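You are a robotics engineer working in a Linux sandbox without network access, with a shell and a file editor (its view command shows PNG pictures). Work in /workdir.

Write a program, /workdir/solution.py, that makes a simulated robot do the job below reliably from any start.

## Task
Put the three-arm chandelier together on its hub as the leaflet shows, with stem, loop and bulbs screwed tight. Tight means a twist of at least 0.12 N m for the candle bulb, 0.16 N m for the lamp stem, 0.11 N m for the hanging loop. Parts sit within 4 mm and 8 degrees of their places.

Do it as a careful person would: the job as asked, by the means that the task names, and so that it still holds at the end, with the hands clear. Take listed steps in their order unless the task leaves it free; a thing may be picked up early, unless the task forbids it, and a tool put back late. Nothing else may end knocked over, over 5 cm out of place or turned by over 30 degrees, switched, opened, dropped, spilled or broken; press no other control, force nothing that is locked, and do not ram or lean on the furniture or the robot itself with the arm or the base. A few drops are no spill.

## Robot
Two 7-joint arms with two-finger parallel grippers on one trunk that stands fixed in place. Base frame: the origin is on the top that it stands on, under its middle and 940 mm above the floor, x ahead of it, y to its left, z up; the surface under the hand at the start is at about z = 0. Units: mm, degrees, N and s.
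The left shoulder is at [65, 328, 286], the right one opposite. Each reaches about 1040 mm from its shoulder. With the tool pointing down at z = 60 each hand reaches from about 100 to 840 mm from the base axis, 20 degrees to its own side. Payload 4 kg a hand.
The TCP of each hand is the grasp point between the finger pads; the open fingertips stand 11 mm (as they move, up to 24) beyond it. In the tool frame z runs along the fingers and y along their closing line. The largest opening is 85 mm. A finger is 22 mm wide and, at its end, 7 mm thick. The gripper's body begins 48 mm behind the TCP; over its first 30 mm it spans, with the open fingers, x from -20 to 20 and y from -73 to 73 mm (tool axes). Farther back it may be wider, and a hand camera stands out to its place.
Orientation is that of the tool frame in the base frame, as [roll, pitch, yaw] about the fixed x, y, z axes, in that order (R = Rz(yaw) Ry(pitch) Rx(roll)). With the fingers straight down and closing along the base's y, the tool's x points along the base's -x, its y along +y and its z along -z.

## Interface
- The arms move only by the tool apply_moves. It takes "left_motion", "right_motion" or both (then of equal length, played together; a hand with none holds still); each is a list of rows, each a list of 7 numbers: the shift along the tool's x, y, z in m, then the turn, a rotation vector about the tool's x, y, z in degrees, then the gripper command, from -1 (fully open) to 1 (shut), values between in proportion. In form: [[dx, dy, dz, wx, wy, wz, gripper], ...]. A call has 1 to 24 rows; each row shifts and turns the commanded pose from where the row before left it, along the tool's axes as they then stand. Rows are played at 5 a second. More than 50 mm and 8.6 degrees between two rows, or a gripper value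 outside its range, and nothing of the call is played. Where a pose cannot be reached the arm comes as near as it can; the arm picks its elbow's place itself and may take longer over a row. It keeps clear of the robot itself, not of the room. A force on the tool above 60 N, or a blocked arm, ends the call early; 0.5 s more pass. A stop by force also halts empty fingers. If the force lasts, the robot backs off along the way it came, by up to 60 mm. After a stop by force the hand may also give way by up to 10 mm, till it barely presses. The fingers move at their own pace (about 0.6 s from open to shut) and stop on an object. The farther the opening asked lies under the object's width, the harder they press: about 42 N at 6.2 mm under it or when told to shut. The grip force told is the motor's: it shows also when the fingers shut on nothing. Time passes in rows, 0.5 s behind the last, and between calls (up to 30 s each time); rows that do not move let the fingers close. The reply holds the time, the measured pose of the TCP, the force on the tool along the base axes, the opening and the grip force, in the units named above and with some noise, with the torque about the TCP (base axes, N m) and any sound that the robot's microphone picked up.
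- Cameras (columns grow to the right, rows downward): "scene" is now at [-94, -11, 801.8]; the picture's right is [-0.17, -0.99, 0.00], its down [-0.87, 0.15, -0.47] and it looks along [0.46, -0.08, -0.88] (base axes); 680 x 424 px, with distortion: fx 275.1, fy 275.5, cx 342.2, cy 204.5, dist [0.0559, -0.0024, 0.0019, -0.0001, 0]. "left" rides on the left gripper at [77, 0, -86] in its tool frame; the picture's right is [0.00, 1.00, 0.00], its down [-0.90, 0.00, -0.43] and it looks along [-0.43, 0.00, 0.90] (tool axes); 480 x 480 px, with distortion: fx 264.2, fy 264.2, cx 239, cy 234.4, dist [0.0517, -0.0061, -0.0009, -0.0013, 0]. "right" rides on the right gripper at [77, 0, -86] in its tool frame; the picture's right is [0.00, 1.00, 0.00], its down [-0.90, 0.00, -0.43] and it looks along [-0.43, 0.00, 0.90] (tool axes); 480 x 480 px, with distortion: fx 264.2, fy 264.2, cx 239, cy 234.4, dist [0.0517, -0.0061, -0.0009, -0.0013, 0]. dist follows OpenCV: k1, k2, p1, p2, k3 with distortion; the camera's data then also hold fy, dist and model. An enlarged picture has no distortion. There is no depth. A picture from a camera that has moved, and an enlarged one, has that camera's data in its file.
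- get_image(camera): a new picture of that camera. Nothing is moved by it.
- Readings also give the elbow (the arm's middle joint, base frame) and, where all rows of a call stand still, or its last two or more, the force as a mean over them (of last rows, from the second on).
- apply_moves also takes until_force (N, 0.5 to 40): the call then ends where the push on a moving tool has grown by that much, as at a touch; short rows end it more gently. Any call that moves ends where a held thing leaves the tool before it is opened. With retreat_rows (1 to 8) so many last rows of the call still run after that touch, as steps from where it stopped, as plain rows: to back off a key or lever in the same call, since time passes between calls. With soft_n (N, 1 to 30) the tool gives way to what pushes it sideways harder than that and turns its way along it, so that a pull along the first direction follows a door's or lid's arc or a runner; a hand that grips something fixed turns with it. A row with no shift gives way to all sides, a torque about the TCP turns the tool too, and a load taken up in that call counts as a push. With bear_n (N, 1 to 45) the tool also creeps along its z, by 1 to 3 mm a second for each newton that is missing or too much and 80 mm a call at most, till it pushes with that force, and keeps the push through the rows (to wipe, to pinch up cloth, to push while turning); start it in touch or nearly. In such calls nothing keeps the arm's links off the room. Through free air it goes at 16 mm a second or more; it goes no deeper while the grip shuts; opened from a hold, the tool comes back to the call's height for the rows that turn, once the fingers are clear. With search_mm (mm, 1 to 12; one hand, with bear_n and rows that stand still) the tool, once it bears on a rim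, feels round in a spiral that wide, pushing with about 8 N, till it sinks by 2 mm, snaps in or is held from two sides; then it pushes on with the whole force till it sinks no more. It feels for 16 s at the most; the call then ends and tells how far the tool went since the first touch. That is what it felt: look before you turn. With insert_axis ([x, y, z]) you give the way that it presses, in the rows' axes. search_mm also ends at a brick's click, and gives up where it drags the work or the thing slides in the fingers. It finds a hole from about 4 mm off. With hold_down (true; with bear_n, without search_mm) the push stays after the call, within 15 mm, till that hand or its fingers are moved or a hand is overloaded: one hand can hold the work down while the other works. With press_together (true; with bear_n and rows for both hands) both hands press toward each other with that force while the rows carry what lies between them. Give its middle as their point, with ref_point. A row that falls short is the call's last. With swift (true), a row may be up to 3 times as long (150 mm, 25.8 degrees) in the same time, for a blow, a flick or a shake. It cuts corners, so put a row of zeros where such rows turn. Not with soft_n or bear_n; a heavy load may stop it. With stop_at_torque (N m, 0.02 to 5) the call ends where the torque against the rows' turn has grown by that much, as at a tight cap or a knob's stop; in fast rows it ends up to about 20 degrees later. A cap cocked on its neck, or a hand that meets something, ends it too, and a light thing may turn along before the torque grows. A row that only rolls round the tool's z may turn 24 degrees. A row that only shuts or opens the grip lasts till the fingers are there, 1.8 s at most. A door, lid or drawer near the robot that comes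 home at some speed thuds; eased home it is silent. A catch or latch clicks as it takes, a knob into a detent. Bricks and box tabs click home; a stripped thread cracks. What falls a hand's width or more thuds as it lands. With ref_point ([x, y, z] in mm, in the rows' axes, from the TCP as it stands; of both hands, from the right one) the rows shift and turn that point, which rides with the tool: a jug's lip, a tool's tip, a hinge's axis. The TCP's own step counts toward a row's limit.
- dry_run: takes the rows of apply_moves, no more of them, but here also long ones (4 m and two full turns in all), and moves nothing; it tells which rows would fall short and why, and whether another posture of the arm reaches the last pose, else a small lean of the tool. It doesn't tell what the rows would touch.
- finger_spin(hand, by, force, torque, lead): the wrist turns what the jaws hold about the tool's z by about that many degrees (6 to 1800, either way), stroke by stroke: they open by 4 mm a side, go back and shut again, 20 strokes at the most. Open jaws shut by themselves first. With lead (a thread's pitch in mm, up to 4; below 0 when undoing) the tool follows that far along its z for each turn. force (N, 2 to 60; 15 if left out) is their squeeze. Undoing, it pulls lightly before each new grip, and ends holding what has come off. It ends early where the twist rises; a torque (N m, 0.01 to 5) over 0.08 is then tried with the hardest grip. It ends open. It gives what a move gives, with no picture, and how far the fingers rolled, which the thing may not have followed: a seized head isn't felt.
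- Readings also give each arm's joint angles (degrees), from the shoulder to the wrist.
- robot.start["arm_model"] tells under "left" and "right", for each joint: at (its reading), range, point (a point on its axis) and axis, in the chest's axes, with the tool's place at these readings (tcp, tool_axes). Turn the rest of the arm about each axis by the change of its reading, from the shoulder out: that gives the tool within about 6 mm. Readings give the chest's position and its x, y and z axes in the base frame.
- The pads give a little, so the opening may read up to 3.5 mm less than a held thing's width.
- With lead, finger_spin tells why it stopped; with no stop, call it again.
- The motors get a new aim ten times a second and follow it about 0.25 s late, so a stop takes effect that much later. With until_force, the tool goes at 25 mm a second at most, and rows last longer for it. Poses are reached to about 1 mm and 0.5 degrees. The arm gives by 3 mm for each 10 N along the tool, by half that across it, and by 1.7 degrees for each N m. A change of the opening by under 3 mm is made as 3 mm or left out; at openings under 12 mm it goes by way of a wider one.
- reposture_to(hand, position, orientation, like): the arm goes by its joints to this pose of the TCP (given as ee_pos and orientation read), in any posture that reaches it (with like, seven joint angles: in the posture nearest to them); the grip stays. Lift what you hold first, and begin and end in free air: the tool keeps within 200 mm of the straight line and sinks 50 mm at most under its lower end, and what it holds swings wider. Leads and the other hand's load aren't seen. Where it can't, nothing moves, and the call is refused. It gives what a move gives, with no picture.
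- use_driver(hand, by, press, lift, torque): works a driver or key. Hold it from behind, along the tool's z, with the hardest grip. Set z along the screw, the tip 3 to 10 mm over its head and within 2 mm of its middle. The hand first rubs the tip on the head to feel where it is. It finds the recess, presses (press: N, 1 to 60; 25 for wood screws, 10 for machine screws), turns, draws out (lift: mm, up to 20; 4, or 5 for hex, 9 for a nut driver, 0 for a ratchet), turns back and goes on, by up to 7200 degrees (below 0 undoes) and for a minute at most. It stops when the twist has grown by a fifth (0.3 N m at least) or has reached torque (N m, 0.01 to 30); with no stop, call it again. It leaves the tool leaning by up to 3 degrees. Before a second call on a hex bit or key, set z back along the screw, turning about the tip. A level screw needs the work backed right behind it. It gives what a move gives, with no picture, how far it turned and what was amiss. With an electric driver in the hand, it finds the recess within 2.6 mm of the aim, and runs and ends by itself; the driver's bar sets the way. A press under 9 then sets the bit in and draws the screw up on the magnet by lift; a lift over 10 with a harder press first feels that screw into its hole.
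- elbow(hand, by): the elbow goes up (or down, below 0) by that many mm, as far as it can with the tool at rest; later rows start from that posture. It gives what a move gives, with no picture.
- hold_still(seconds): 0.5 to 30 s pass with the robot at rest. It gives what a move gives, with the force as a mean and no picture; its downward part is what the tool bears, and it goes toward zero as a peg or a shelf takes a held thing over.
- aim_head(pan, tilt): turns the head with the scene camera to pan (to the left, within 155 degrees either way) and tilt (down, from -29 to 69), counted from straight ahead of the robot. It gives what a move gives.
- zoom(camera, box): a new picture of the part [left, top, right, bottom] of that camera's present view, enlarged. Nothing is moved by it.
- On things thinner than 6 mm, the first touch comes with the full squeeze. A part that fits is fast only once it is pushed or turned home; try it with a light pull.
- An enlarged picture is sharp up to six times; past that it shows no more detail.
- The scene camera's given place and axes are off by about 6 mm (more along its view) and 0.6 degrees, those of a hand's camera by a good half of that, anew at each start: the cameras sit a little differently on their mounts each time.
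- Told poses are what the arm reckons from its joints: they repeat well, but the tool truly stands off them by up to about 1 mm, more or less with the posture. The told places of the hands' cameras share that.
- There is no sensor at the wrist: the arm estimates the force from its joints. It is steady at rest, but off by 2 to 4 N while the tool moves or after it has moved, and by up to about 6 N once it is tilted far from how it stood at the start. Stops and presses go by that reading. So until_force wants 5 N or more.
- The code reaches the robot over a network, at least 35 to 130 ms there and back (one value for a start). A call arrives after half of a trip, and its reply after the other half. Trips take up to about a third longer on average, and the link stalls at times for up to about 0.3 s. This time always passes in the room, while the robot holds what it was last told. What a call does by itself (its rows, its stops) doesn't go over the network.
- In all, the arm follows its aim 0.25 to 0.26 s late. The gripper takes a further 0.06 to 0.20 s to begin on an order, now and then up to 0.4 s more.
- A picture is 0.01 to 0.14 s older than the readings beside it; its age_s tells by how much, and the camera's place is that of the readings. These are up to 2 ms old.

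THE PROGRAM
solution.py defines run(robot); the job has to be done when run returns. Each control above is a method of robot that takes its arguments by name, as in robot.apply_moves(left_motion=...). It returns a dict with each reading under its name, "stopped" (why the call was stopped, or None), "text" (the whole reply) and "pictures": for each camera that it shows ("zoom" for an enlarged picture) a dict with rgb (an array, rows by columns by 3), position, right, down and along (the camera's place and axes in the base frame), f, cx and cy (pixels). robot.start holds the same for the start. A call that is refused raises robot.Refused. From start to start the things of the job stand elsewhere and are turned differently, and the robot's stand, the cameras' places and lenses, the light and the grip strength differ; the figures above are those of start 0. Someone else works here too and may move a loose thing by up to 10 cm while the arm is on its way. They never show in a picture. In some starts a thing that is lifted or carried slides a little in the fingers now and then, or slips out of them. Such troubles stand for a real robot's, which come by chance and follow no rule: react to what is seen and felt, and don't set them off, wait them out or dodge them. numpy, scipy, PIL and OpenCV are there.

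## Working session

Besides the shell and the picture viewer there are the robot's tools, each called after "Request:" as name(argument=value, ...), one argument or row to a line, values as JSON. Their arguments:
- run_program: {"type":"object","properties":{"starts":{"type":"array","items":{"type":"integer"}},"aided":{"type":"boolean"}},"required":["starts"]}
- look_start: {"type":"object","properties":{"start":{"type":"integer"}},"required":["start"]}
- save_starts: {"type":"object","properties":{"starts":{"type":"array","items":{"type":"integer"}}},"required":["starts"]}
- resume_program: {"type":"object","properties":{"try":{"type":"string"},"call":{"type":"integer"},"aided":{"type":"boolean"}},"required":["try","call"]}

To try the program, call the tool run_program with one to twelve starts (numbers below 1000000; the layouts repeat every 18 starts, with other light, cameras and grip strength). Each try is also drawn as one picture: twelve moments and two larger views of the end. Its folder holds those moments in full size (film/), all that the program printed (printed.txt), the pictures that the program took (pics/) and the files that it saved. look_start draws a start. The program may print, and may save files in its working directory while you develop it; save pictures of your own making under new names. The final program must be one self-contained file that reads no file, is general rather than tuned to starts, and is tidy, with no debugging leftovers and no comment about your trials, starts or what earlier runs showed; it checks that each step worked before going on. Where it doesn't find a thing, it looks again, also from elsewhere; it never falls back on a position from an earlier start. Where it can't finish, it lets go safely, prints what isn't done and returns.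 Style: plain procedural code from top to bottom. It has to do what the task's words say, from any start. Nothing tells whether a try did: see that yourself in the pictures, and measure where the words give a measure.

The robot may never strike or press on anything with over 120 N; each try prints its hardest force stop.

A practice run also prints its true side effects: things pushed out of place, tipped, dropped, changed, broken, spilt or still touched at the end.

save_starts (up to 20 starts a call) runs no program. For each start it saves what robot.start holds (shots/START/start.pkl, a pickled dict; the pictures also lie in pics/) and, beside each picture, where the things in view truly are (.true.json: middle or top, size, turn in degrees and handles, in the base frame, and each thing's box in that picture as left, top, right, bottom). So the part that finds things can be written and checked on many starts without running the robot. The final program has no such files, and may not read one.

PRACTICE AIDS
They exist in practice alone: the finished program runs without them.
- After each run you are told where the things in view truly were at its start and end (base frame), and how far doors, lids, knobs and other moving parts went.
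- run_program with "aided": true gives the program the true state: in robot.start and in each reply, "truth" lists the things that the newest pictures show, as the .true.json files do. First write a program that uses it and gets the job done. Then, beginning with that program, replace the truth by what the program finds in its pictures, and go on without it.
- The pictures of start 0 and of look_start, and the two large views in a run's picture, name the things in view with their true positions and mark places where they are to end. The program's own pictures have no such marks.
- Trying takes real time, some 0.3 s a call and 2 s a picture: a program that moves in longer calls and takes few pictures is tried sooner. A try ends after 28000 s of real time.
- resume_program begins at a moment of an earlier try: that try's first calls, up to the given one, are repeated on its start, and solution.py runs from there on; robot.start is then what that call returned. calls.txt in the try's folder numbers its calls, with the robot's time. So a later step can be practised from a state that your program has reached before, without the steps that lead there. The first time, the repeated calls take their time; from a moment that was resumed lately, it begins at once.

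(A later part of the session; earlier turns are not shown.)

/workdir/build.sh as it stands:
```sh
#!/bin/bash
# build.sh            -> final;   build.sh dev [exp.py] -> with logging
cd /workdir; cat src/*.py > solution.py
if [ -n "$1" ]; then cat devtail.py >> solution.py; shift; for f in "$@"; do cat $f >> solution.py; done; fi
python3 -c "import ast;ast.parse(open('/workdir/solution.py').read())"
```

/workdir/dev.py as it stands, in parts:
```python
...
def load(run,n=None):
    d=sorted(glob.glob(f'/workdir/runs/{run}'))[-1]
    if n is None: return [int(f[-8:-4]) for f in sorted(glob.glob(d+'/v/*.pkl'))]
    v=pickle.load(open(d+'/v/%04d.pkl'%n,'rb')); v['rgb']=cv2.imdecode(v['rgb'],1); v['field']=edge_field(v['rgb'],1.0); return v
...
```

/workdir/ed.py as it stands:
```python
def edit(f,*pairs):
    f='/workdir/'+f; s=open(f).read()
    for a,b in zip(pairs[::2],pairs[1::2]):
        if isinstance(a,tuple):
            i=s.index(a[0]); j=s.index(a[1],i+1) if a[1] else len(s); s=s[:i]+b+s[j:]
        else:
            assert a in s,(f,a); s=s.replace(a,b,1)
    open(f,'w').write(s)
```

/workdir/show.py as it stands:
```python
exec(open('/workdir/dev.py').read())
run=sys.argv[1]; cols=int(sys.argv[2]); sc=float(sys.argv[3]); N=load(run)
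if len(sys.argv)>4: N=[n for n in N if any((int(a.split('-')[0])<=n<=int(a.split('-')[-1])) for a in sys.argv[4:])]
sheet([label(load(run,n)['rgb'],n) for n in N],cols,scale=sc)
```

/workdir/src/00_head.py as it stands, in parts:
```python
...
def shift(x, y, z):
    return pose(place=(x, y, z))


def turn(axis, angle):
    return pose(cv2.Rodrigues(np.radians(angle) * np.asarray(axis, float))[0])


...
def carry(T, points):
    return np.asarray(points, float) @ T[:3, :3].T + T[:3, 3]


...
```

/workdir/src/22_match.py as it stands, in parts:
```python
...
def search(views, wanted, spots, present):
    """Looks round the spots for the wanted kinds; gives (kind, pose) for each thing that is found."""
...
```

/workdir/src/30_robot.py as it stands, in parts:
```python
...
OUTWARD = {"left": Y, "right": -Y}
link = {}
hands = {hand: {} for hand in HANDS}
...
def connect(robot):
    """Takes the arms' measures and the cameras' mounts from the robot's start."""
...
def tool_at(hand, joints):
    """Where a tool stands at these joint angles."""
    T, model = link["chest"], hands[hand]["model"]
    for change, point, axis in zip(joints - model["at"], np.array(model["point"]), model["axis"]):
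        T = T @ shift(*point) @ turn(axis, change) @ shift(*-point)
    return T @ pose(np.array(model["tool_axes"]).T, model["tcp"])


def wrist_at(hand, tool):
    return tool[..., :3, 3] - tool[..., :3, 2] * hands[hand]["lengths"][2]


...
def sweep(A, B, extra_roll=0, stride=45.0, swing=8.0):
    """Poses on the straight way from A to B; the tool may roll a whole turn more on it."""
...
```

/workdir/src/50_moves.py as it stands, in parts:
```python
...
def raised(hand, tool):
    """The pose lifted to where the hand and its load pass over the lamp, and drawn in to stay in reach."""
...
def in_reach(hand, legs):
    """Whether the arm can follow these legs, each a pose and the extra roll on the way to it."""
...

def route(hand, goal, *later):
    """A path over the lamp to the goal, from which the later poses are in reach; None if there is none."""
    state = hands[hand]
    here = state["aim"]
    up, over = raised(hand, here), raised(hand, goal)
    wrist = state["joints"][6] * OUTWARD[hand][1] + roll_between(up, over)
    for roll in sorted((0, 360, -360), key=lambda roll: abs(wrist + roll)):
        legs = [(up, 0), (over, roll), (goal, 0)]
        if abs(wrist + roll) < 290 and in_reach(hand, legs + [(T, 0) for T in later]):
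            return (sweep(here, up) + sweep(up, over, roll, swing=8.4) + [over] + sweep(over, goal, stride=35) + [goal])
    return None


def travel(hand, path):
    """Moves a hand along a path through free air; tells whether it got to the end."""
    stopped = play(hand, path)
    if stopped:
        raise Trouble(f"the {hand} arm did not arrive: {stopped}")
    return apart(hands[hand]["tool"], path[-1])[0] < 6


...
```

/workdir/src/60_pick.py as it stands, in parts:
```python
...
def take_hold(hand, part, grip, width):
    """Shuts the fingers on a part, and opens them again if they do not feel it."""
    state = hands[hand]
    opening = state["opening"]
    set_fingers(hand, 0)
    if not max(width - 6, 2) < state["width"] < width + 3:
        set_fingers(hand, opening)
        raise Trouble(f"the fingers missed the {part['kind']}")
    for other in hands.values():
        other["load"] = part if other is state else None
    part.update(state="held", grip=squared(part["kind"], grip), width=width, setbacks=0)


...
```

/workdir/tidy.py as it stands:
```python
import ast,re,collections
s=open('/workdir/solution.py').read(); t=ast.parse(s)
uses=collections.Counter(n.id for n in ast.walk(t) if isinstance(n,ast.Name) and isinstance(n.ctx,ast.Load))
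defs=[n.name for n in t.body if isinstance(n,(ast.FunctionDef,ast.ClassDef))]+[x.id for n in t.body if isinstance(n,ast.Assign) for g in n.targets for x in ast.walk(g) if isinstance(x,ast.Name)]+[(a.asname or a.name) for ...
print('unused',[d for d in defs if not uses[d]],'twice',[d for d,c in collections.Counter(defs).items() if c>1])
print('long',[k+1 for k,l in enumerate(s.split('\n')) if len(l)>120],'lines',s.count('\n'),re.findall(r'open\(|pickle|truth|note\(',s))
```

```bash
cd /workdir && for s in 241 253; do echo == $s; grep -B9 REFUSED runs/047_start$s/log.txt | sed -E 's/F \[.*j7//' | cut -c1-260 | head -10; done
cat > t12.py <<'EOF'
exec(open('/workdir/dev.py').read())
import pickle,re
S=pickle.load(open(sorted(glob.glob('/workdir/shots/*/start.pkl'))[0],'rb'))
class R: start=S
connect(R)
np.set_printoptions(precision=0,suppress=True)
def elbow_at(hand,q):
    T, model = link["chest"], hands[hand]["model"]
    for change, point, axis in list(zip(q - model["at"], np.array(model["point"]), model["axis"]))[:3]:
        T = T @ shift(*point) @ turn(axis, change) @ shift(*-point)
    return carry(T,model['point'][3])
for d in sorted(glob.glob('runs/%s_*'%sys.argv[1])):
    out=[];ctx=''
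    for l in open(d+'/log.txt'):
        if '] > ' in l: ctx=l.split('> ')[1].split(' cpu')[0]
        m=re.search(r'\. \w+ ([lr]) .* j7 \S+ (\[[-\d, ]+\])',l)
        if m:
            h='left' if m[1]=='l' else 'right'; q=np.array(eval(m[2]),float); e=elbow_at(h,q)
            if e[2]<float(sys.argv[2]): out.append((int(l[1:].split()[0]),h[0],e,q,ctx))
    prev=-99
    for n,h,e,q,ctx in out:
        if n-prev>15: print(d[-3:],n,h,e,q,ctx)
        prev=n
EOF
python3 t12.py 047 450
```

```text
== 241
[368 464]    . apply_moves r {'right_motion': 3} [200.3 214.1  99.1]  16.5 [61, 49, -27, 77, 24, 59, 16]  
[369 464]   fit pick 1.5 cover 0.98 d0.5/0.1 [200.9 213.9  16.4] 
[370 468]    . apply_moves r {'right_motion': 15, 'until_force': 8} [200.1 214.   29.6]  14.6 [62, 54, -25, 80, 26, 51, 15]  
[371 470]    . apply_moves r {'right_motion': 1} [200.2 214.1  30. ]  14.6 [62, 54, -25, 80, 26, 51, 15]  
[372 472]    . apply_moves r {'right_motion': 5} [200.3 214.1  44.4]  15.0 [62, 53, -25, 80, 26, 53, 15]  
[373 473]    . apply_moves r {'right_motion': 5} [200.7 213.4 165.1]  18.6 [61, 44, -29, 73, 21, 68, 19]  
[373 473] > mount right cpu 44
[375 479]    . apply_moves r {'right_motion': 22} [ 349.8 -263.3  289.9]  175.3 [-47, 94, -151, 116, 53, 103, 175]  
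[376 480]    . apply_moves r {'right_motion': 4} [ 356.3 -285.6  289.8]  175.2 [-37, 101, -167, 114, 54, 118, 175]  
[376 480]    . REFUSED reposture_to was refused: it found no way there; nothing moved right [ -37.1  100.6 -167.   113.8   54.5  117.5  175.2]
== 253
[892 1115]    . apply_moves l {'left_motion': 4} [ 161.6 -262.8  126.9]  -142.8 [60, 57, -48, 65, 40, 74, -143]  
[893 1115]   fit pick 1.5 sleeve 1.03 d0.6/0.1 [ 162.4 -262.    23. ] 
[894 1118]    . apply_moves l {'left_motion': 15, 'until_force': 8} [ 161.5 -262.7   57.3]  -144.6 [61, 61, -44, 68, 42, 66, -145]  
[895 1120]    . apply_moves l {'left_motion': 1} [ 161.6 -262.7   57.5]  -144.2 [60, 62, -44, 68, 42, 66, -144]  
[896 1121]    . apply_moves l {'left_motion': 5} [ 161.8 -262.6   72.4]  -144.1 [60, 61, -46, 68, 42, 68, -144]  
[897 1124]    . apply_moves l {'left_motion': 5} [ 162.  -263.   191.7]  -139.8 [61, 54, -49, 59, 38, 82, -140]  
[897 1124] > mount left cpu 151
[899 1130]    . apply_moves l {'left_motion': 24} [262.5 -11.3 352.9]  6.7 [-3, 57, -126, 103, 58, 91, 7]  
[900 1135]    . apply_moves l {'left_motion': 22} [357.5 190.7 290.3]  171.2 [-31, 97, -156, 119, 62, 104, 171]  
[900 1135]    . REFUSED reposture_to was refused: it found no way there; nothing moved left [ -31.4   96.7 -156.2  119.    61.5  104.3  171.2]
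223 238 r [ 31.  71. 410.] [  96.   72.  106.  105.  -68.  100. -169.] bring_over right
241 238 r [ 31.  71. 410.] [  96.   72.  106.  105.  -68.  100. -169.] bring_over right
241 375 r [ 333. -649.  260.] [ -47.   94. -151.  116.   53.  103.  175.] mount right
241 927 r [217.  40. 411.] [  68.   72.   48.   46.  -10.  102. -122.] choose_pick
245 236 r [ 31.  69. 417.] [  96.   71.  105.  105.  -68.   98. -169.] bring_over right
245 434 r [306. -14. 417.] [  54.   71.  104.   99.  -68.  100. -172.] choose_pick
247 238 r [ 25.  64. 431.] [  97.   69.  103.  105.  -66.   96. -170.] bring_over right
248 233 r [ 32.  67. 424.] [  96.   70.  104.  105.  -67.   98. -170.] bring_over right
249 253 r [ 60.  63. 438.] [  92.   68.  108.  118.  -62.   94. -151.] bring_over right
249 640 r [282.  -6. 438.] [-126.  -68.  -80.  122.  -67.   86. -152.] choose_pick
250 315 r [ 32.  67. 424.] [  96.   70.  104.  105.  -67.   98. -170.] bring_over right
250 421 l [ 93. -77. 389.] [ -96.  -75.  -65.  117.  -64.  104. -170.] choose_pick
253 237 r [ 67.  65. 431.] [  91.   69.  110.  118.  -62.   96. -150.] bring_over right
253 900 l [409. 560. 237.] [ -31.   97. -156.  119.   62.  104.  171.] mount left
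253 952 r [366. -89. 444.] [  40.   67.   92.  104.  -67.   85. -162.] choose_pick
254 235 r [ 32.  69. 417.] [  96.   71.  106.  105.  -68.   99. -169.] bring_over right
255 182 r [223.  22. 449.] [ 66.  67.  12.  20.  -1. 111. -60.] put_down right
255 366 r [ 31.  74. 403.] [  96.   73.  107.  105.  -68.  101. -168.] bring_over right
```

```bash
cd /workdir && cat > t13.py <<'EOF'
exec(open('/workdir/t12.py').read().split("for d in sorted(glob.glob('runs")[0])
def wa(hand,tool,hgt=400):
    x, y, _ = (wrist_at(hand, tool) - hands[hand]["shoulder"] - hgt * Z) @ tool[:3, :3]
    return np.degrees(np.arctan2(-y, x))
D=[]
for d in sorted(glob.glob('runs/%s_*'%sys.argv[1])):
    for l in open(d+'/log.txt'):
        if '] > ' in l: ctx=l.split('> ')[1].split(' cpu')[0]
        m=re.search(r'\. \w+ ([lr]) .* j7 \S+ (\[[-\d, ]+\])',l)
        if m:
            h='left' if m[1]=='l' else 'right'; q=np.array(eval(m[2]),float); T=tool_at(h,q)
            D.append((d[-3:],int(l[1:].split()[0]),h,q,q[6]*OUTWARD[h][1],wa(h,T),elbow_at(h,q),ctx))
err=np.array([(x[5]-x[4]+180)%360-180 for x in D]); print(len(D),np.percentile(err,[0,1,10,50,90,99,100]))
prev=None
for x,e in zip(D,err):
    if abs(x[4]+e)>185:
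        if not prev or prev[0]!=x[0] or x[1]-prev[1]>25: print(x[0],x[1],x[2][0],x[3],'model %.0f'%(x[4]+e),x[6],x[7])
        prev=x
EOF
python3 t13.py 047
```

```text
8194 [-134.  -36.  -12.    5.   23.   62.  130.]
223 25 l [-27.  32. -66. 123.   7.  25. 144.] model 187 [250. 437. 646.] circle_hub left
223 135 r [  48.   28.   21.   94.  -64.   55. -173.] model 188 [ 198. -186.  656.] hand_over left
223 211 r [  72.   38.   62.   95.  -82.   75. -166.] model 189 [150. -82. 614.] hand_over left
223 283 l [-65.  38. -41.  98. -26.  81. 175.] model 185 [162. 565. 620.] hand_over right
223 833 r [  55.   44.   79.   60.  -44.  104. -175.] model 205 [239. -93. 584.] choose_pick
241 25 l [-26.  32. -65. 123.   6.  25. 144.] model 185 [252. 434. 646.] circle_hub left
241 135 r [  48.   27.   21.   94.  -64.   54. -174.] model 189 [ 193. -190.  660.] hand_over left
241 211 r [  69.   36.   57.   94.  -80.   72. -167.] model 188 [158. -98. 623.] hand_over left
241 294 l [-71.  43. -52.  97. -19.  78. 168.] model 186 [145. 600. 597.] hand_over right
241 375 r [ -47.   94. -151.  116.   53.  103.  175.] model -298 [ 333. -649.  260.] mount right
241 851 r [  54.   44.   78.   59.  -44.  104. -175.] model 205 [243. -96. 584.] choose_pick
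243 48 r [-50.  36. -76. 126.  10.  33. 153.] model -200 [ 208. -522.  630.] circle_hub right
243 272 r [ 102.   45.   83.   77.  -42.   99. -175.] model 212 [  8. -32. 579.] choose_pick
243 924 r [  43.   21.  104.  100.  -19.  101. -175.] model 205 [ 183. -233.  676.] choose_pick
245 25 l [-26.  32. -65. 123.   5.  25. 146.] model 187 [252. 434. 646.] circle_hub left
245 236 r [  96.   71.  105.  105.  -68.   98. -169.] model 233 [ 31.  69. 417.] bring_over right
245 430 r [  59.   36.  100.  102.  -35.   86. -175.] model 220 [ 201. -120.  623.] choose_pick
245 556 r [  50.   44.   53.   87.  -36.   74. -169.] model 198 [ 256. -108.  585.] choose_pick
247 24 l [-24.  29. -59. 123.  -6.  25. 156.] model 186 [238. 419. 657.] circle_hub left
247 238 r [  97.   69.  103.  105.  -66.   96. -170.] model 233 [ 25.  64. 431.] bring_over right
247 392 r [  72.   43.  107.  105.  -32.  104. -149.] model 202 [163. -57. 589.] choose_pick
248 25 l [-26.  32. -64. 123.   3.  25. 147.] model 186 [252. 434. 646.] circle_hub left
248 115 l [  50.   37.   56.   71.  -30.   87. -163.] model -186 [232. 138. 619.] choose_pick
248 188 l [  71.   37.   70.   80.  -29.   94. -172.] model -202 [153.  89. 618.] choose_pick
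248 233 r [  96.   70.  104.  105.  -67.   98. -170.] model 233 [ 32.  67. 424.] bring_over right
248 400 r [  75.   48.   89.   78.  -49.   98. -161.] model 201 [153. -27. 563.] choose_pick
248 900 r [  62.   10.   64.   99.  -11.  105. -176.] model 190 [ 105. -265.  699.] choose_pick
249 48 r [-49.  35. -74. 126.   8.  33. 155.] model -199 [ 207. -515.  634.] circle_hub right
249 116 l [  53.   28.   63.   86.  -25.   88. -164.] model -188 [189. 174. 655.] choose_pick
249 253 r [  92.   68.  108.  118.  -62.   94. -151.] model 224 [ 60.  63. 438.] bring_over right
249 354 l [  64.   45.   53.   87.  -38.   67. -166.] model -197 [199.  63. 580.] choose_pick
249 632 r [-107.  -31.  -53.  106.  -25.   93. -176.] model 223 [ 117. -116.  644.] choose_pick
249 899 r [ -90.  -19.  -78.  100.  -18.  100. -175.] model 204 [  49. -187.  682.] choose_pick
250 25 l [-26.  33. -66. 124.   9.  24. 142.] model 187 [258. 437. 642.] circle_hub left
250 195 l [  68.   16.   68.  100.  -18.   75. -176.] model -195 [114. 221. 689.] choose_pick
250 270 l [  43.   15.   65.  103.  -31.   64. -172.] model -191 [150. 259. 691.] choose_pick
250 315 r [  96.   70.  104.  105.  -67.   98. -170.] model 233 [ 32.  67. 424.] bring_over right
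250 417 l [ -80.  -41.  -53.  117.  -31.   91. -175.] model -236 [  3.  56. 600.] choose_pick
253 50 r [-49.  36. -74. 127.   8.  32. 155.] model -200 [ 211. -519.  630.] circle_hub right
253 237 r [  91.   69.  110.  118.  -62.   96. -150.] model 224 [ 67.  65. 431.] bring_over right
253 503 r [  73.   48.  112.   97.  -46.   97. -158.] model 214 [166. -31. 563.] choose_pick
253 900 l [ -31.   97. -156.  119.   62.  104.  171.] model 301 [409. 560. 237.] mount left
253 944 r [  38.   38.  106.   90.  -36.   99. -162.] model 208 [ 276. -178.  614.] choose_pick
254 25 l [-27.  32. -66. 122.   5.  27. 145.] model 185 [250. 437. 646.] circle_hub left
254 135 r [  47.   28.   20.   94.  -64.   54. -173.] model 188 [ 200. -188.  656.] hand_over left
254 190 l [  53.   53.   85.   63.  -50.  102. -175.] model -210 [273.  65. 534.] choose_pick
254 235 r [  96.   71.  106.  105.  -68.   99. -169.] model 233 [ 32.  69. 417.] bring_over right
254 341 l [ -68.  -25. -100.  131.  -32.   49. -148.] model -193 [-21. 165. 665.] choose_pick
255 25 l [-26.  32. -65. 123.   6.  25. 145.] model 186 [252. 434. 646.] circle_hub left
255 340 r [  74.   42.   71.   96.  -86.   82. -174.] model 197 [148. -58. 594.] hand_over left
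255 764 l [ -44.  -29.  -53.  120.   -8.   81. -175.] model -220 [-96. 191. 651.] choose_pick
255 1257 r [  48.   42.   76.   61.  -42.  103. -175.] model 204 [ 259. -124.  594.] choose_pick
261 49 r [-50.  36. -75. 126.  10.  32. 153.] model -200 [ 208. -522.  630.] circle_hub right
261 295 r [  29.   21.   11.  104.  -60.   55. -173.] model 186 [ 195. -261.  678.] hand_over left
261 430 r [ 102.   44.   82.   77.  -42.   98. -175.] model 211 [  9. -37. 584.] choose_pick
261 846 r [  31.   18.   46.   81.  -13.   87. -175.] model 189 [ 179. -267.  685.] choose_pick
261 1058 r [  48.   19.  105.  100.  -17.  100. -175.] model 203 [ 165. -233.  682.] choose_pick
```

```bash
cd /workdir && python3 - <<'EOF'
from ed import edit
edit('src/50_moves.py',
('def route(','def travel('),
'''def wrist_angles(hand, path):
    """About where the last joint would stand at each pose of a path, if it had no stops and the elbow stayed high."""
    state = hands[hand]
    elbow = state["shoulder"] + state["lengths"][0] * Z
    x, y, _ = np.transpose([(wrist_at(hand, tool) - elbow) @ tool[:3, :3] for tool in path])
    return np.degrees(np.unwrap([np.radians(state["joints"][6] * OUTWARD[hand][1]), *np.arctan2(-y, x)]))[1:]


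def route(hand, goal, *later):
    """A path over the lamp to the goal, from which the later poses are in reach; None if there is none.

    The tool rolls the way that winds the wrist up least, for the elbow sinks where the wrist is at its stop.
    """
    here = hands[hand]["aim"]
    up, over = raised(hand, here), raised(hand, goal)
    wrist = wrist_angles(hand, [up, *sweep(up, over), goal, *later])[-1 - len(later):]
    for winding, roll in sorted((abs(wrist + roll).max(), roll) for roll in (0, 360, -360)):
        if winding < 245 and in_reach(hand, [(up, 0), (over, roll)] + [(T, 0) for T in (goal, *later)]):
            return sweep(here, up) + sweep(up, over, roll, swing=8.4) + [over] + sweep(over, goal, stride=35) + [goal]
    return None


''')
EOF
./build.sh && python3 tidy.py; for s in 255 245 249 261 250; do echo == $s; grep -E "PLAN|TROUBLE|FITTED" runs/047_start$s/log.txt | grep -B2 -E "missed|slipped" | cut -c1-170; done
```

```text
unused ['run'] twice []
long [] lines 1846 []
== 255
[522 611] PLAN stem right cost 11.7 lean 22 slant 105 tip [-6.  1. 83.] w 18 32 at [ 223. -337.   42.]
[530 625] PLAN stem right cost 12.8 lean 22 slant 105 tip [-6.  1. 83.] w 18 32 at [ 223. -337.   41.]
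[537 636] TROUBLE the fingers missed the stem
[600 686] PLAN stem right cost 9.4 lean 16 slant 90 tip [-6.  2.  2.] w 26 33 at [ 260. -274.   41.]
[608 704] PLAN stem right cost 13.0 lean 22 slant 105 tip [-6.  2. 83.] w 18 32 at [ 223. -338.   41.]
[615 715] TROUBLE the fingers missed the stem
== 245
[655 824] PLAN cup right cost 0.8 lean 2 slant 0 tip [0. 0. 4.] w 52 66 at [ 380. -186.   32.]
[664 843] PLAN cup right cost 1.6 lean 1 slant 0 tip [0. 0. 2.] w 52 66 at [ 380. -184.   32.]
[671 855] TROUBLE the fingers missed the cup
== 249
[897 1106] PLAN sleeve right cost 2.6 lean 15 slant 15 tip [-3.  1. 33.] w 27 41 at [ 221. -369.   65.]
[905 1119] PLAN sleeve right cost 3.6 lean 15 slant 15 tip [-2.  1. 33.] w 27 41 at [ 223. -369.   65.]
[912 1130] TROUBLE the fingers missed the sleeve
== 261
[115 136] PLAN arm left cost 4.5 lean 7 slant 90 tip [96.  8. 36.] w 19 33 at [287. 118.  38.]
[123 168] PLAN arm left cost 5.6 lean 8 slant 90 tip [96.  8. 36.] w 19 33 at [287. 118.  37.]
[131 182] TROUBLE the arm slipped out of the fingers
[194 239] PLAN arm left cost 4.7 lean 7 slant 90 tip [96.  8. 36.] w 19 33 at [285. 117.  37.]
[202 262] PLAN arm left cost 5.7 lean 7 slant 90 tip [96.  8. 36.] w 19 33 at [285. 117.  37.]
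[211 274] TROUBLE the arm slipped out of the fingers
== 250
[113 128] PLAN arm left cost 4.6 lean 7 slant 90 tip [96. -8. 46.] w 19 33 at [337. 258.  47.]
[121 162] PLAN arm left cost 5.7 lean 7 slant 90 tip [96. -8. 56.] w 19 33 at [340. 248.  47.]
[131 175] TROUBLE the arm slipped out of the fingers
```

```bash
cd /workdir && cat lg.sh; f(){ awk -v a=$2 -v b=$3 '{n=substr($1,2)+0} n>=a&&n<=b' runs/047_start$1/log.txt | sed -E 's/M \[[^]]*\]//; s/j7.*\] //; s/_motion//' | cut -c1-170; }; f 245 661 673; echo; f 249 903 914; echo; f 261 126 133; f 261 206 213; echo; f 255 533 539
```

```text
#!/bin/bash
# lg.sh RUN [from to] : log without the move lines (or with them between two call numbers)
f=/workdir/runs/$1/log.txt
if [ -z "$2" ]; then grep -v '\]    \. \(apply\|repost\)' $f; else awk -v a=$2 -v b=$3 '{n=substr($1,2)+0; if(n>=a&&n<=b)print}' $f | sed 's/apply_moves //; s/_motion//; s/  */ /g'; fi
[662 843]    . apply_moves r {'right': 12} [ 382.6 -188.2  151.7] F [-0.7 -2.2  1.5]  w 66.4 g 0.0  
[663 843]   fit look_closely 3 trim board 1.19 d1.6/0.0 [ 348.7 -265.3   12.4] 
[663 843]   fit look_closely 3 cup 1.03 d0.8/0.2 [ 311.2 -272.8   15.2] 
[663 843]   fit look_closely 3 cup 1.18 d1.0/0.7 [ 219.2 -189.2   15.6] 
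[663 843]   fit look_closely 3 cup 0.97 d2.3/2.0 [ 380.3 -183.9   15.2] 
[663 843]   fit look_closely 3 bulb 1.19 d1.3/0.5 [ 293.3 -113.    17.4] 
[663 843]   fit look_closely 3 bulb 1.17 d2.6/0.3 [ 397.5 -295.    26.8] 
[663 843] > choose_pick cpu 87
[664 843] PLAN cup right cost 1.6 lean 1 slant 0 tip [0. 0. 2.] w 52 66 at [ 380. -184.   32.]
[665 845]    . apply_moves r {'right': 2} [ 378.3 -185.   151.7] F [-0.6 -1.1  0.3]  w 66.4 g 0.0  
[666 846]    . apply_moves r {'right': 3} [ 379.2 -184.5  101.5] F [-1.8 -1.   0.7]  w 66.4 g 0.1  
[667 846]   fit pick 1.5 cup 1.02 d0.9/0.5 [ 380.7 -184.4   14.8] 
[668 850]    . apply_moves r {'right': 15, 'until_force': 8} [ 380.6 -184.4   31.3] F [1.  0.2 1. ]  w 66.4 g 0.0  
[669 851]    . apply_moves r {'right': 1} [ 380.1 -184.3   32.5] F [-1.2 -1.   5.2]  w 0.0 g 29.4  
[670 853]    . apply_moves r {'right': 1} [ 380.  -184.3   32.7] F [-1.3 -1.6  1.1]  w 65.6 g 0.2  
[671 855]    . apply_moves r {'right': 6} [ 378.4 -185.   151.8] F [-0.5 -0.1 -0.2]  w 65.6 g 0.0  
[671 855] TROUBLE the fingers missed the cup
[671 855] > add_part cup cpu 87
[671 855] > survey cpu 87
[673 860]    . apply_moves r {'right': 23} [ 379.6 -520.4  399.9] F [ 0.  -0.3 -0.1]  w 65.6 g 0.0  

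[903 1119]    . apply_moves r {'right': 11} [ 250.8 -375.5  180.6] F [ 1.   1.8 -0.5]  w 41.1 g 0.0  
[904 1119]   fit look_closely 3 trim board 1.29 d2.1/0.3 [ 354.2 -365.1   11.7] 
[904 1119]   fit look_closely 3 bulb 0.70 d0.8/0.2 [ 407.5 -355.9   25. ] 
[904 1119]   fit look_closely 3 sleeve 1.11 d3.1/0.4 [ 220.1 -368.3   29.1] 
[904 1119]   fit look_closely 3 bulb 1.11 d1.7/0.5 [ 143.5 -425.6   15.6] 
[904 1119] > choose_pick cpu 119
[905 1119] PLAN sleeve right cost 3.6 lean 15 slant 15 tip [-2.  1. 33.] w 27 41 at [ 223. -369.   65.]
[906 1120]    . apply_moves r {'right': 2} [ 253.2 -374.9  180.8] F [1.  0.9 0. ]  w 41.1 g 0.0  
[907 1122]    . apply_moves r {'right': 4} [ 240.3 -372.9  132.5] F [0.9 1.1 1.5]  w 41.1 g 0.0  
[908 1122]   fit pick 1.5 sleeve 0.99 d0.8/0.5 [ 219.3 -368.6   31. ] 
[909 1126]    . apply_moves r {'right': 16, 'until_force': 8} [ 223.  -368.9   64.7] F [1.  0.9 0.6]  w 41.1 g 0.0  
[910 1127]    . apply_moves r {'right': 1} [ 223.  -368.9   64.7] F [1.  0.9 0.6]  w 0.0 g 13.0  
[911 1128]    . apply_moves r {'right': 1} [ 223.  -368.9   64.7] F [0.9 0.8 0.7]  w 40.8 g 0.1  
[912 1130]    . apply_moves r {'right': 6} [ 253.  -373.9  181.3] F [ 0.5 -0.6 -0.4]  w 40.8 g 0.0  
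[912 1130] TROUBLE the fingers missed the sleeve
[912 1130] > add_part sleeve cpu 119
[912 1130] > survey cpu 119
[914 1134]    . apply_moves l {'left': 17} [380.2 519.9 400.4] F [ 0.3 -1.8 -0.6]  w 36.9 g 0.1  

[126 172]   fit pick 1.5 arm 1.01 d0.1/0.1 [333.8 107.5  18.9] 
[127 175]    . apply_moves l {'left': 15, 'until_force': 8} [286.8 119.   36.9] F [ 0.8 -3.   0.4]  w 33.7 g 0.0  
[128 176]    . apply_moves l {'left': 1} [286.8 118.9  37.1] F [ 0.7 -3.   0.7]  w 18.7 g 39.4  
[129 180]    . apply_moves l {'left': 1} [287.5 117.6  54.1] F [1.5 1.3 1.7]  w 28.9 g 0.1  
[131 182]    . apply_moves l {'left': 6} [287.  102.8 154.5] F [ 1.4 -1.2 -0.6]  w 28.9 g 0.0  
[131 182] TROUBLE the arm slipped out of the fingers
[131 182] > add_part arm cpu 30
[131 182] > survey cpu 30
[133 186]    . apply_moves l {'left': 16} [380.2 520.3 398.9] F [ 1.  -0.9  0.2]  w 28.9 g 0.1  
[206 268]    . apply_moves l {'left': 15, 'until_force': 8} [285.4 116.3  37. ] F [ 1.4 -1.2 -1.3]  w 32.6 g 0.0  
[207 269]    . apply_moves l {'left': 1} [285.5 116.2  37.1] F [ 1.7 -1.3 -1. ]  w 18.7 g 38.7  
[208 271]    . apply_moves l {'left': 5} [285.8 116.8  52. ] F [ 1.2 -1.6 -1.1]  w 18.7 g 39.0  
[209 274]    . apply_moves l {'left': 1} [284.8 102.1 163.6] F [ 1.4 -1.4 -0.8]  w 28.9 g 0.0  
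[211 274]    . apply_moves l {'left': 2} [284.5 102.1 156. ] F [ 0.6 -1.2  0.1]  w 28.9 g 0.0  
[211 274] TROUBLE the arm slipped out of the fingers
[211 274] > add_part arm cpu 45
[211 274] > survey cpu 45
[213 280]    . apply_moves l {'left': 22} [380.  519.7 400.4] F [ 1.4 -1.3 -0.8]  w 28.9 g 0.1  

[533 628]   fit pick 1.5 stem 1.18 d0.4/0.2 [ 228.5 -317.2   24.2] 
[534 632]    . apply_moves r {'right': 15, 'until_force': 8} [ 222.7 -337.2   41.6] F [0.2 0.3 0.4]  w 31.9 g 0.0  
[535 633]    . apply_moves r {'right': 1} [ 222.7 -337.2   41.6] F [0.1 0.1 0.6]  w 21.3 g 35.6  
[536 634]    . apply_moves r {'right': 1} [ 222.7 -337.2   41.5] F [0.  0.3 0.3]  w 31.9 g 0.0  
[537 636]    . apply_moves r {'right': 6} [ 266.  -326.6  153. ] F [ 0.6 -1.   0.7]  w 31.9 g 0.0  
[537 636] TROUBLE the fingers missed the stem
[537 636] > add_part stem cpu 74
[537 636] > survey cpu 74
[539 640]    . apply_moves l {'left': 16} [380.1 519.7 400.7] F [ 1.  -0.8 -1.6]  w 20.5 g 0.0  
```

```bash
cd /workdir && grep -E "THING (cup)" runs/047_start245/log.txt | cut -c1-70; grep -E "THING (sleeve)" runs/047_start249/log.txt | cut -c1-70; grep -n -A4 '"stem"' src/10_shapes.py | head -20; grep -E "THING arm|PLAN arm" runs/047_start261/log.txt | cut -c1-120; grep -E "PLAN arm" runs/047_start243/log.txt | cut -c1-120; python3 show.py 047_start261 4 0.6 120-126 199-205
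```

```text
[112 126] THING cup loose [ 311. -274.   15.] 
[112 126] THING cup loose [ 220. -190.   15.] 
[112 126] THING cup loose [ 381. -185.   15.] 
[734 910] THING cup loose [ 311. -274.   15.] 
[734 910] THING cup loose [ 220. -189.   15.] 
[734 910] THING cup loose [ 309. -205.   15.] 
[113 133] THING sleeve loose [ 502. -390.   32.] 
[113 133] THING sleeve loose [ 244. -229.   23.] 
[113 133] THING sleeve loose [ 220. -368.   32.] 
[977 1195] THING sleeve fitted [423.  -3. 118.] 
[977 1195] THING sleeve fitted [243. -91. 118.] 
[977 1195] THING sleeve loose [ 262. -421.   32.] 
21:    "stem": [("round", 0, [(0, 20), (5.2, 20), (5.2, 0), (12.8, 0), (12.7, 4), (10.1, 11.6), (9.9, 21.4), (16, 33),
22-                           (15.9, 53.6), (8, 72.7), (8, 90.3), (11, 96.5), (10.9, 100.2), (3.7, 100.2), (3.7, 111),
23-                           (2.8, 112), (0, 112)])],
24-    "loop": [("round", 0, [(0, 13), (4.35, 13), (4.35, 0), (12, 0), (11.9, 8), (8.5, 14.7), (5.4, 18.2), (0, 18.2)]),
25-             ("tube", 3.45, RING)],
--
51:PARTS = ["arm"] * 3 + ["cover", "stem", "loop"] + ["cup"] * 3 + ["sleeve"] * 3 + ["bulb"] * 3
52-FLAT = ("arm", "loop")
53-RINGS = ("cover", "cup", "sleeve")
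54-
55-
[114 136] THING arm board loose [363. 138.  20.] 
[114 136] THING arm loose [333. 108.  19.] 
[114 136] THING arm loose [190. 202.  18.] 
[114 136] THING arm loose [202. 140.  19.] 
[115 136] PLAN arm left cost 4.5 lean 7 slant 90 tip [96.  8. 36.] w 19 33 at [287. 118.  38.]
[123 168] PLAN arm left cost 5.6 lean 8 slant 90 tip [96.  8. 36.] w 19 33 at [287. 118.  37.]
[193 239] THING arm board loose [363. 138.  19.] 
[193 239] THING arm loose [190. 202.  18.] 
[193 239] THING arm loose [202. 141.  19.] 
[193 239] THING arm loose [331. 106.  19.] 
[194 239] PLAN arm left cost 4.7 lean 7 slant 90 tip [96.  8. 36.] w 19 33 at [285. 117.  37.]
[202 262] PLAN arm left cost 5.7 lean 7 slant 90 tip [96.  8. 36.] w 19 33 at [285. 117.  37.]
[271 322] THING arm board loose [364. 137.  19.] 
[271 322] THING arm loose [190. 203.  18.] 
[271 322] THING arm loose [202. 141.  19.] 
[271 322] THING arm loose [317.  85.  19.] 
[272 322] PLAN arm left cost 4.5 lean 7 slant 90 tip [96.  8. 36.] w 19 33 at [270.  84.  37.]
[280 341] PLAN arm left cost 5.6 lean 8 slant 90 tip [95.  7. 36.] w 19 33 at [267.  86.  38.]
[350 425] PLAN arm right cost 8.9 lean 7 slant 105 tip [ -0.  -5. -13.] w 8 22 at [205. 264.  39.]
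[358 433] PLAN arm right cost 9.9 lean 8 slant 105 tip [ -0.  -5. -13.] w 8 22 at [205. 263.  38.]
[428 516] PLAN arm right cost 6.2 lean 5 slant 75 tip [96. -7. 34.] w 19 33 at [194. 188.  36.]
[439 534] PLAN arm right cost 7.2 lean 8 slant 90 tip [ 96. -10.  56.] w 19 33 at [208. 196.  37.]
[114 130] PLAN arm left cost 4.5 lean 7 slant 90 tip [96.  8. 36.] w 19 33 at [286. 118.  38.]
[122 161] PLAN arm left cost 5.5 lean 8 slant 90 tip [96.  8. 36.] w 19 33 at [287. 117.  37.]
[191 239] PLAN arm right cost 8.9 lean 7 slant 105 tip [ -0.  -5. -13.] w 8 22 at [205. 263.  39.]
[199 246] PLAN arm right cost 9.9 lean 8 slant 105 tip [ -0.  -5. -13.] w 8 22 at [205. 264.  38.]
[270 329] PLAN arm right cost 6.2 lean 5 slant 75 tip [96. -7. 34.] w 19 33 at [194. 189.  36.]
[281 347] PLAN arm right cost 7.2 lean 8 slant 90 tip [ 96. -10.  56.] w 19 33 at [208. 196.  37.]
```

View /workdir/tmp/m.png

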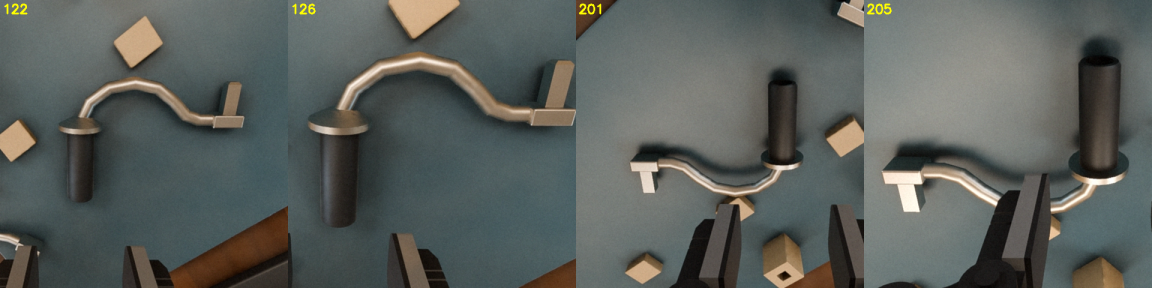

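```bash
cd /workdir && python3 - <<'EOF'
from ed import edit
edit('src/60_pick.py','< width + 3:','< width + 4:')
EOF
./build.sh dev
```

```text
(no output)
```

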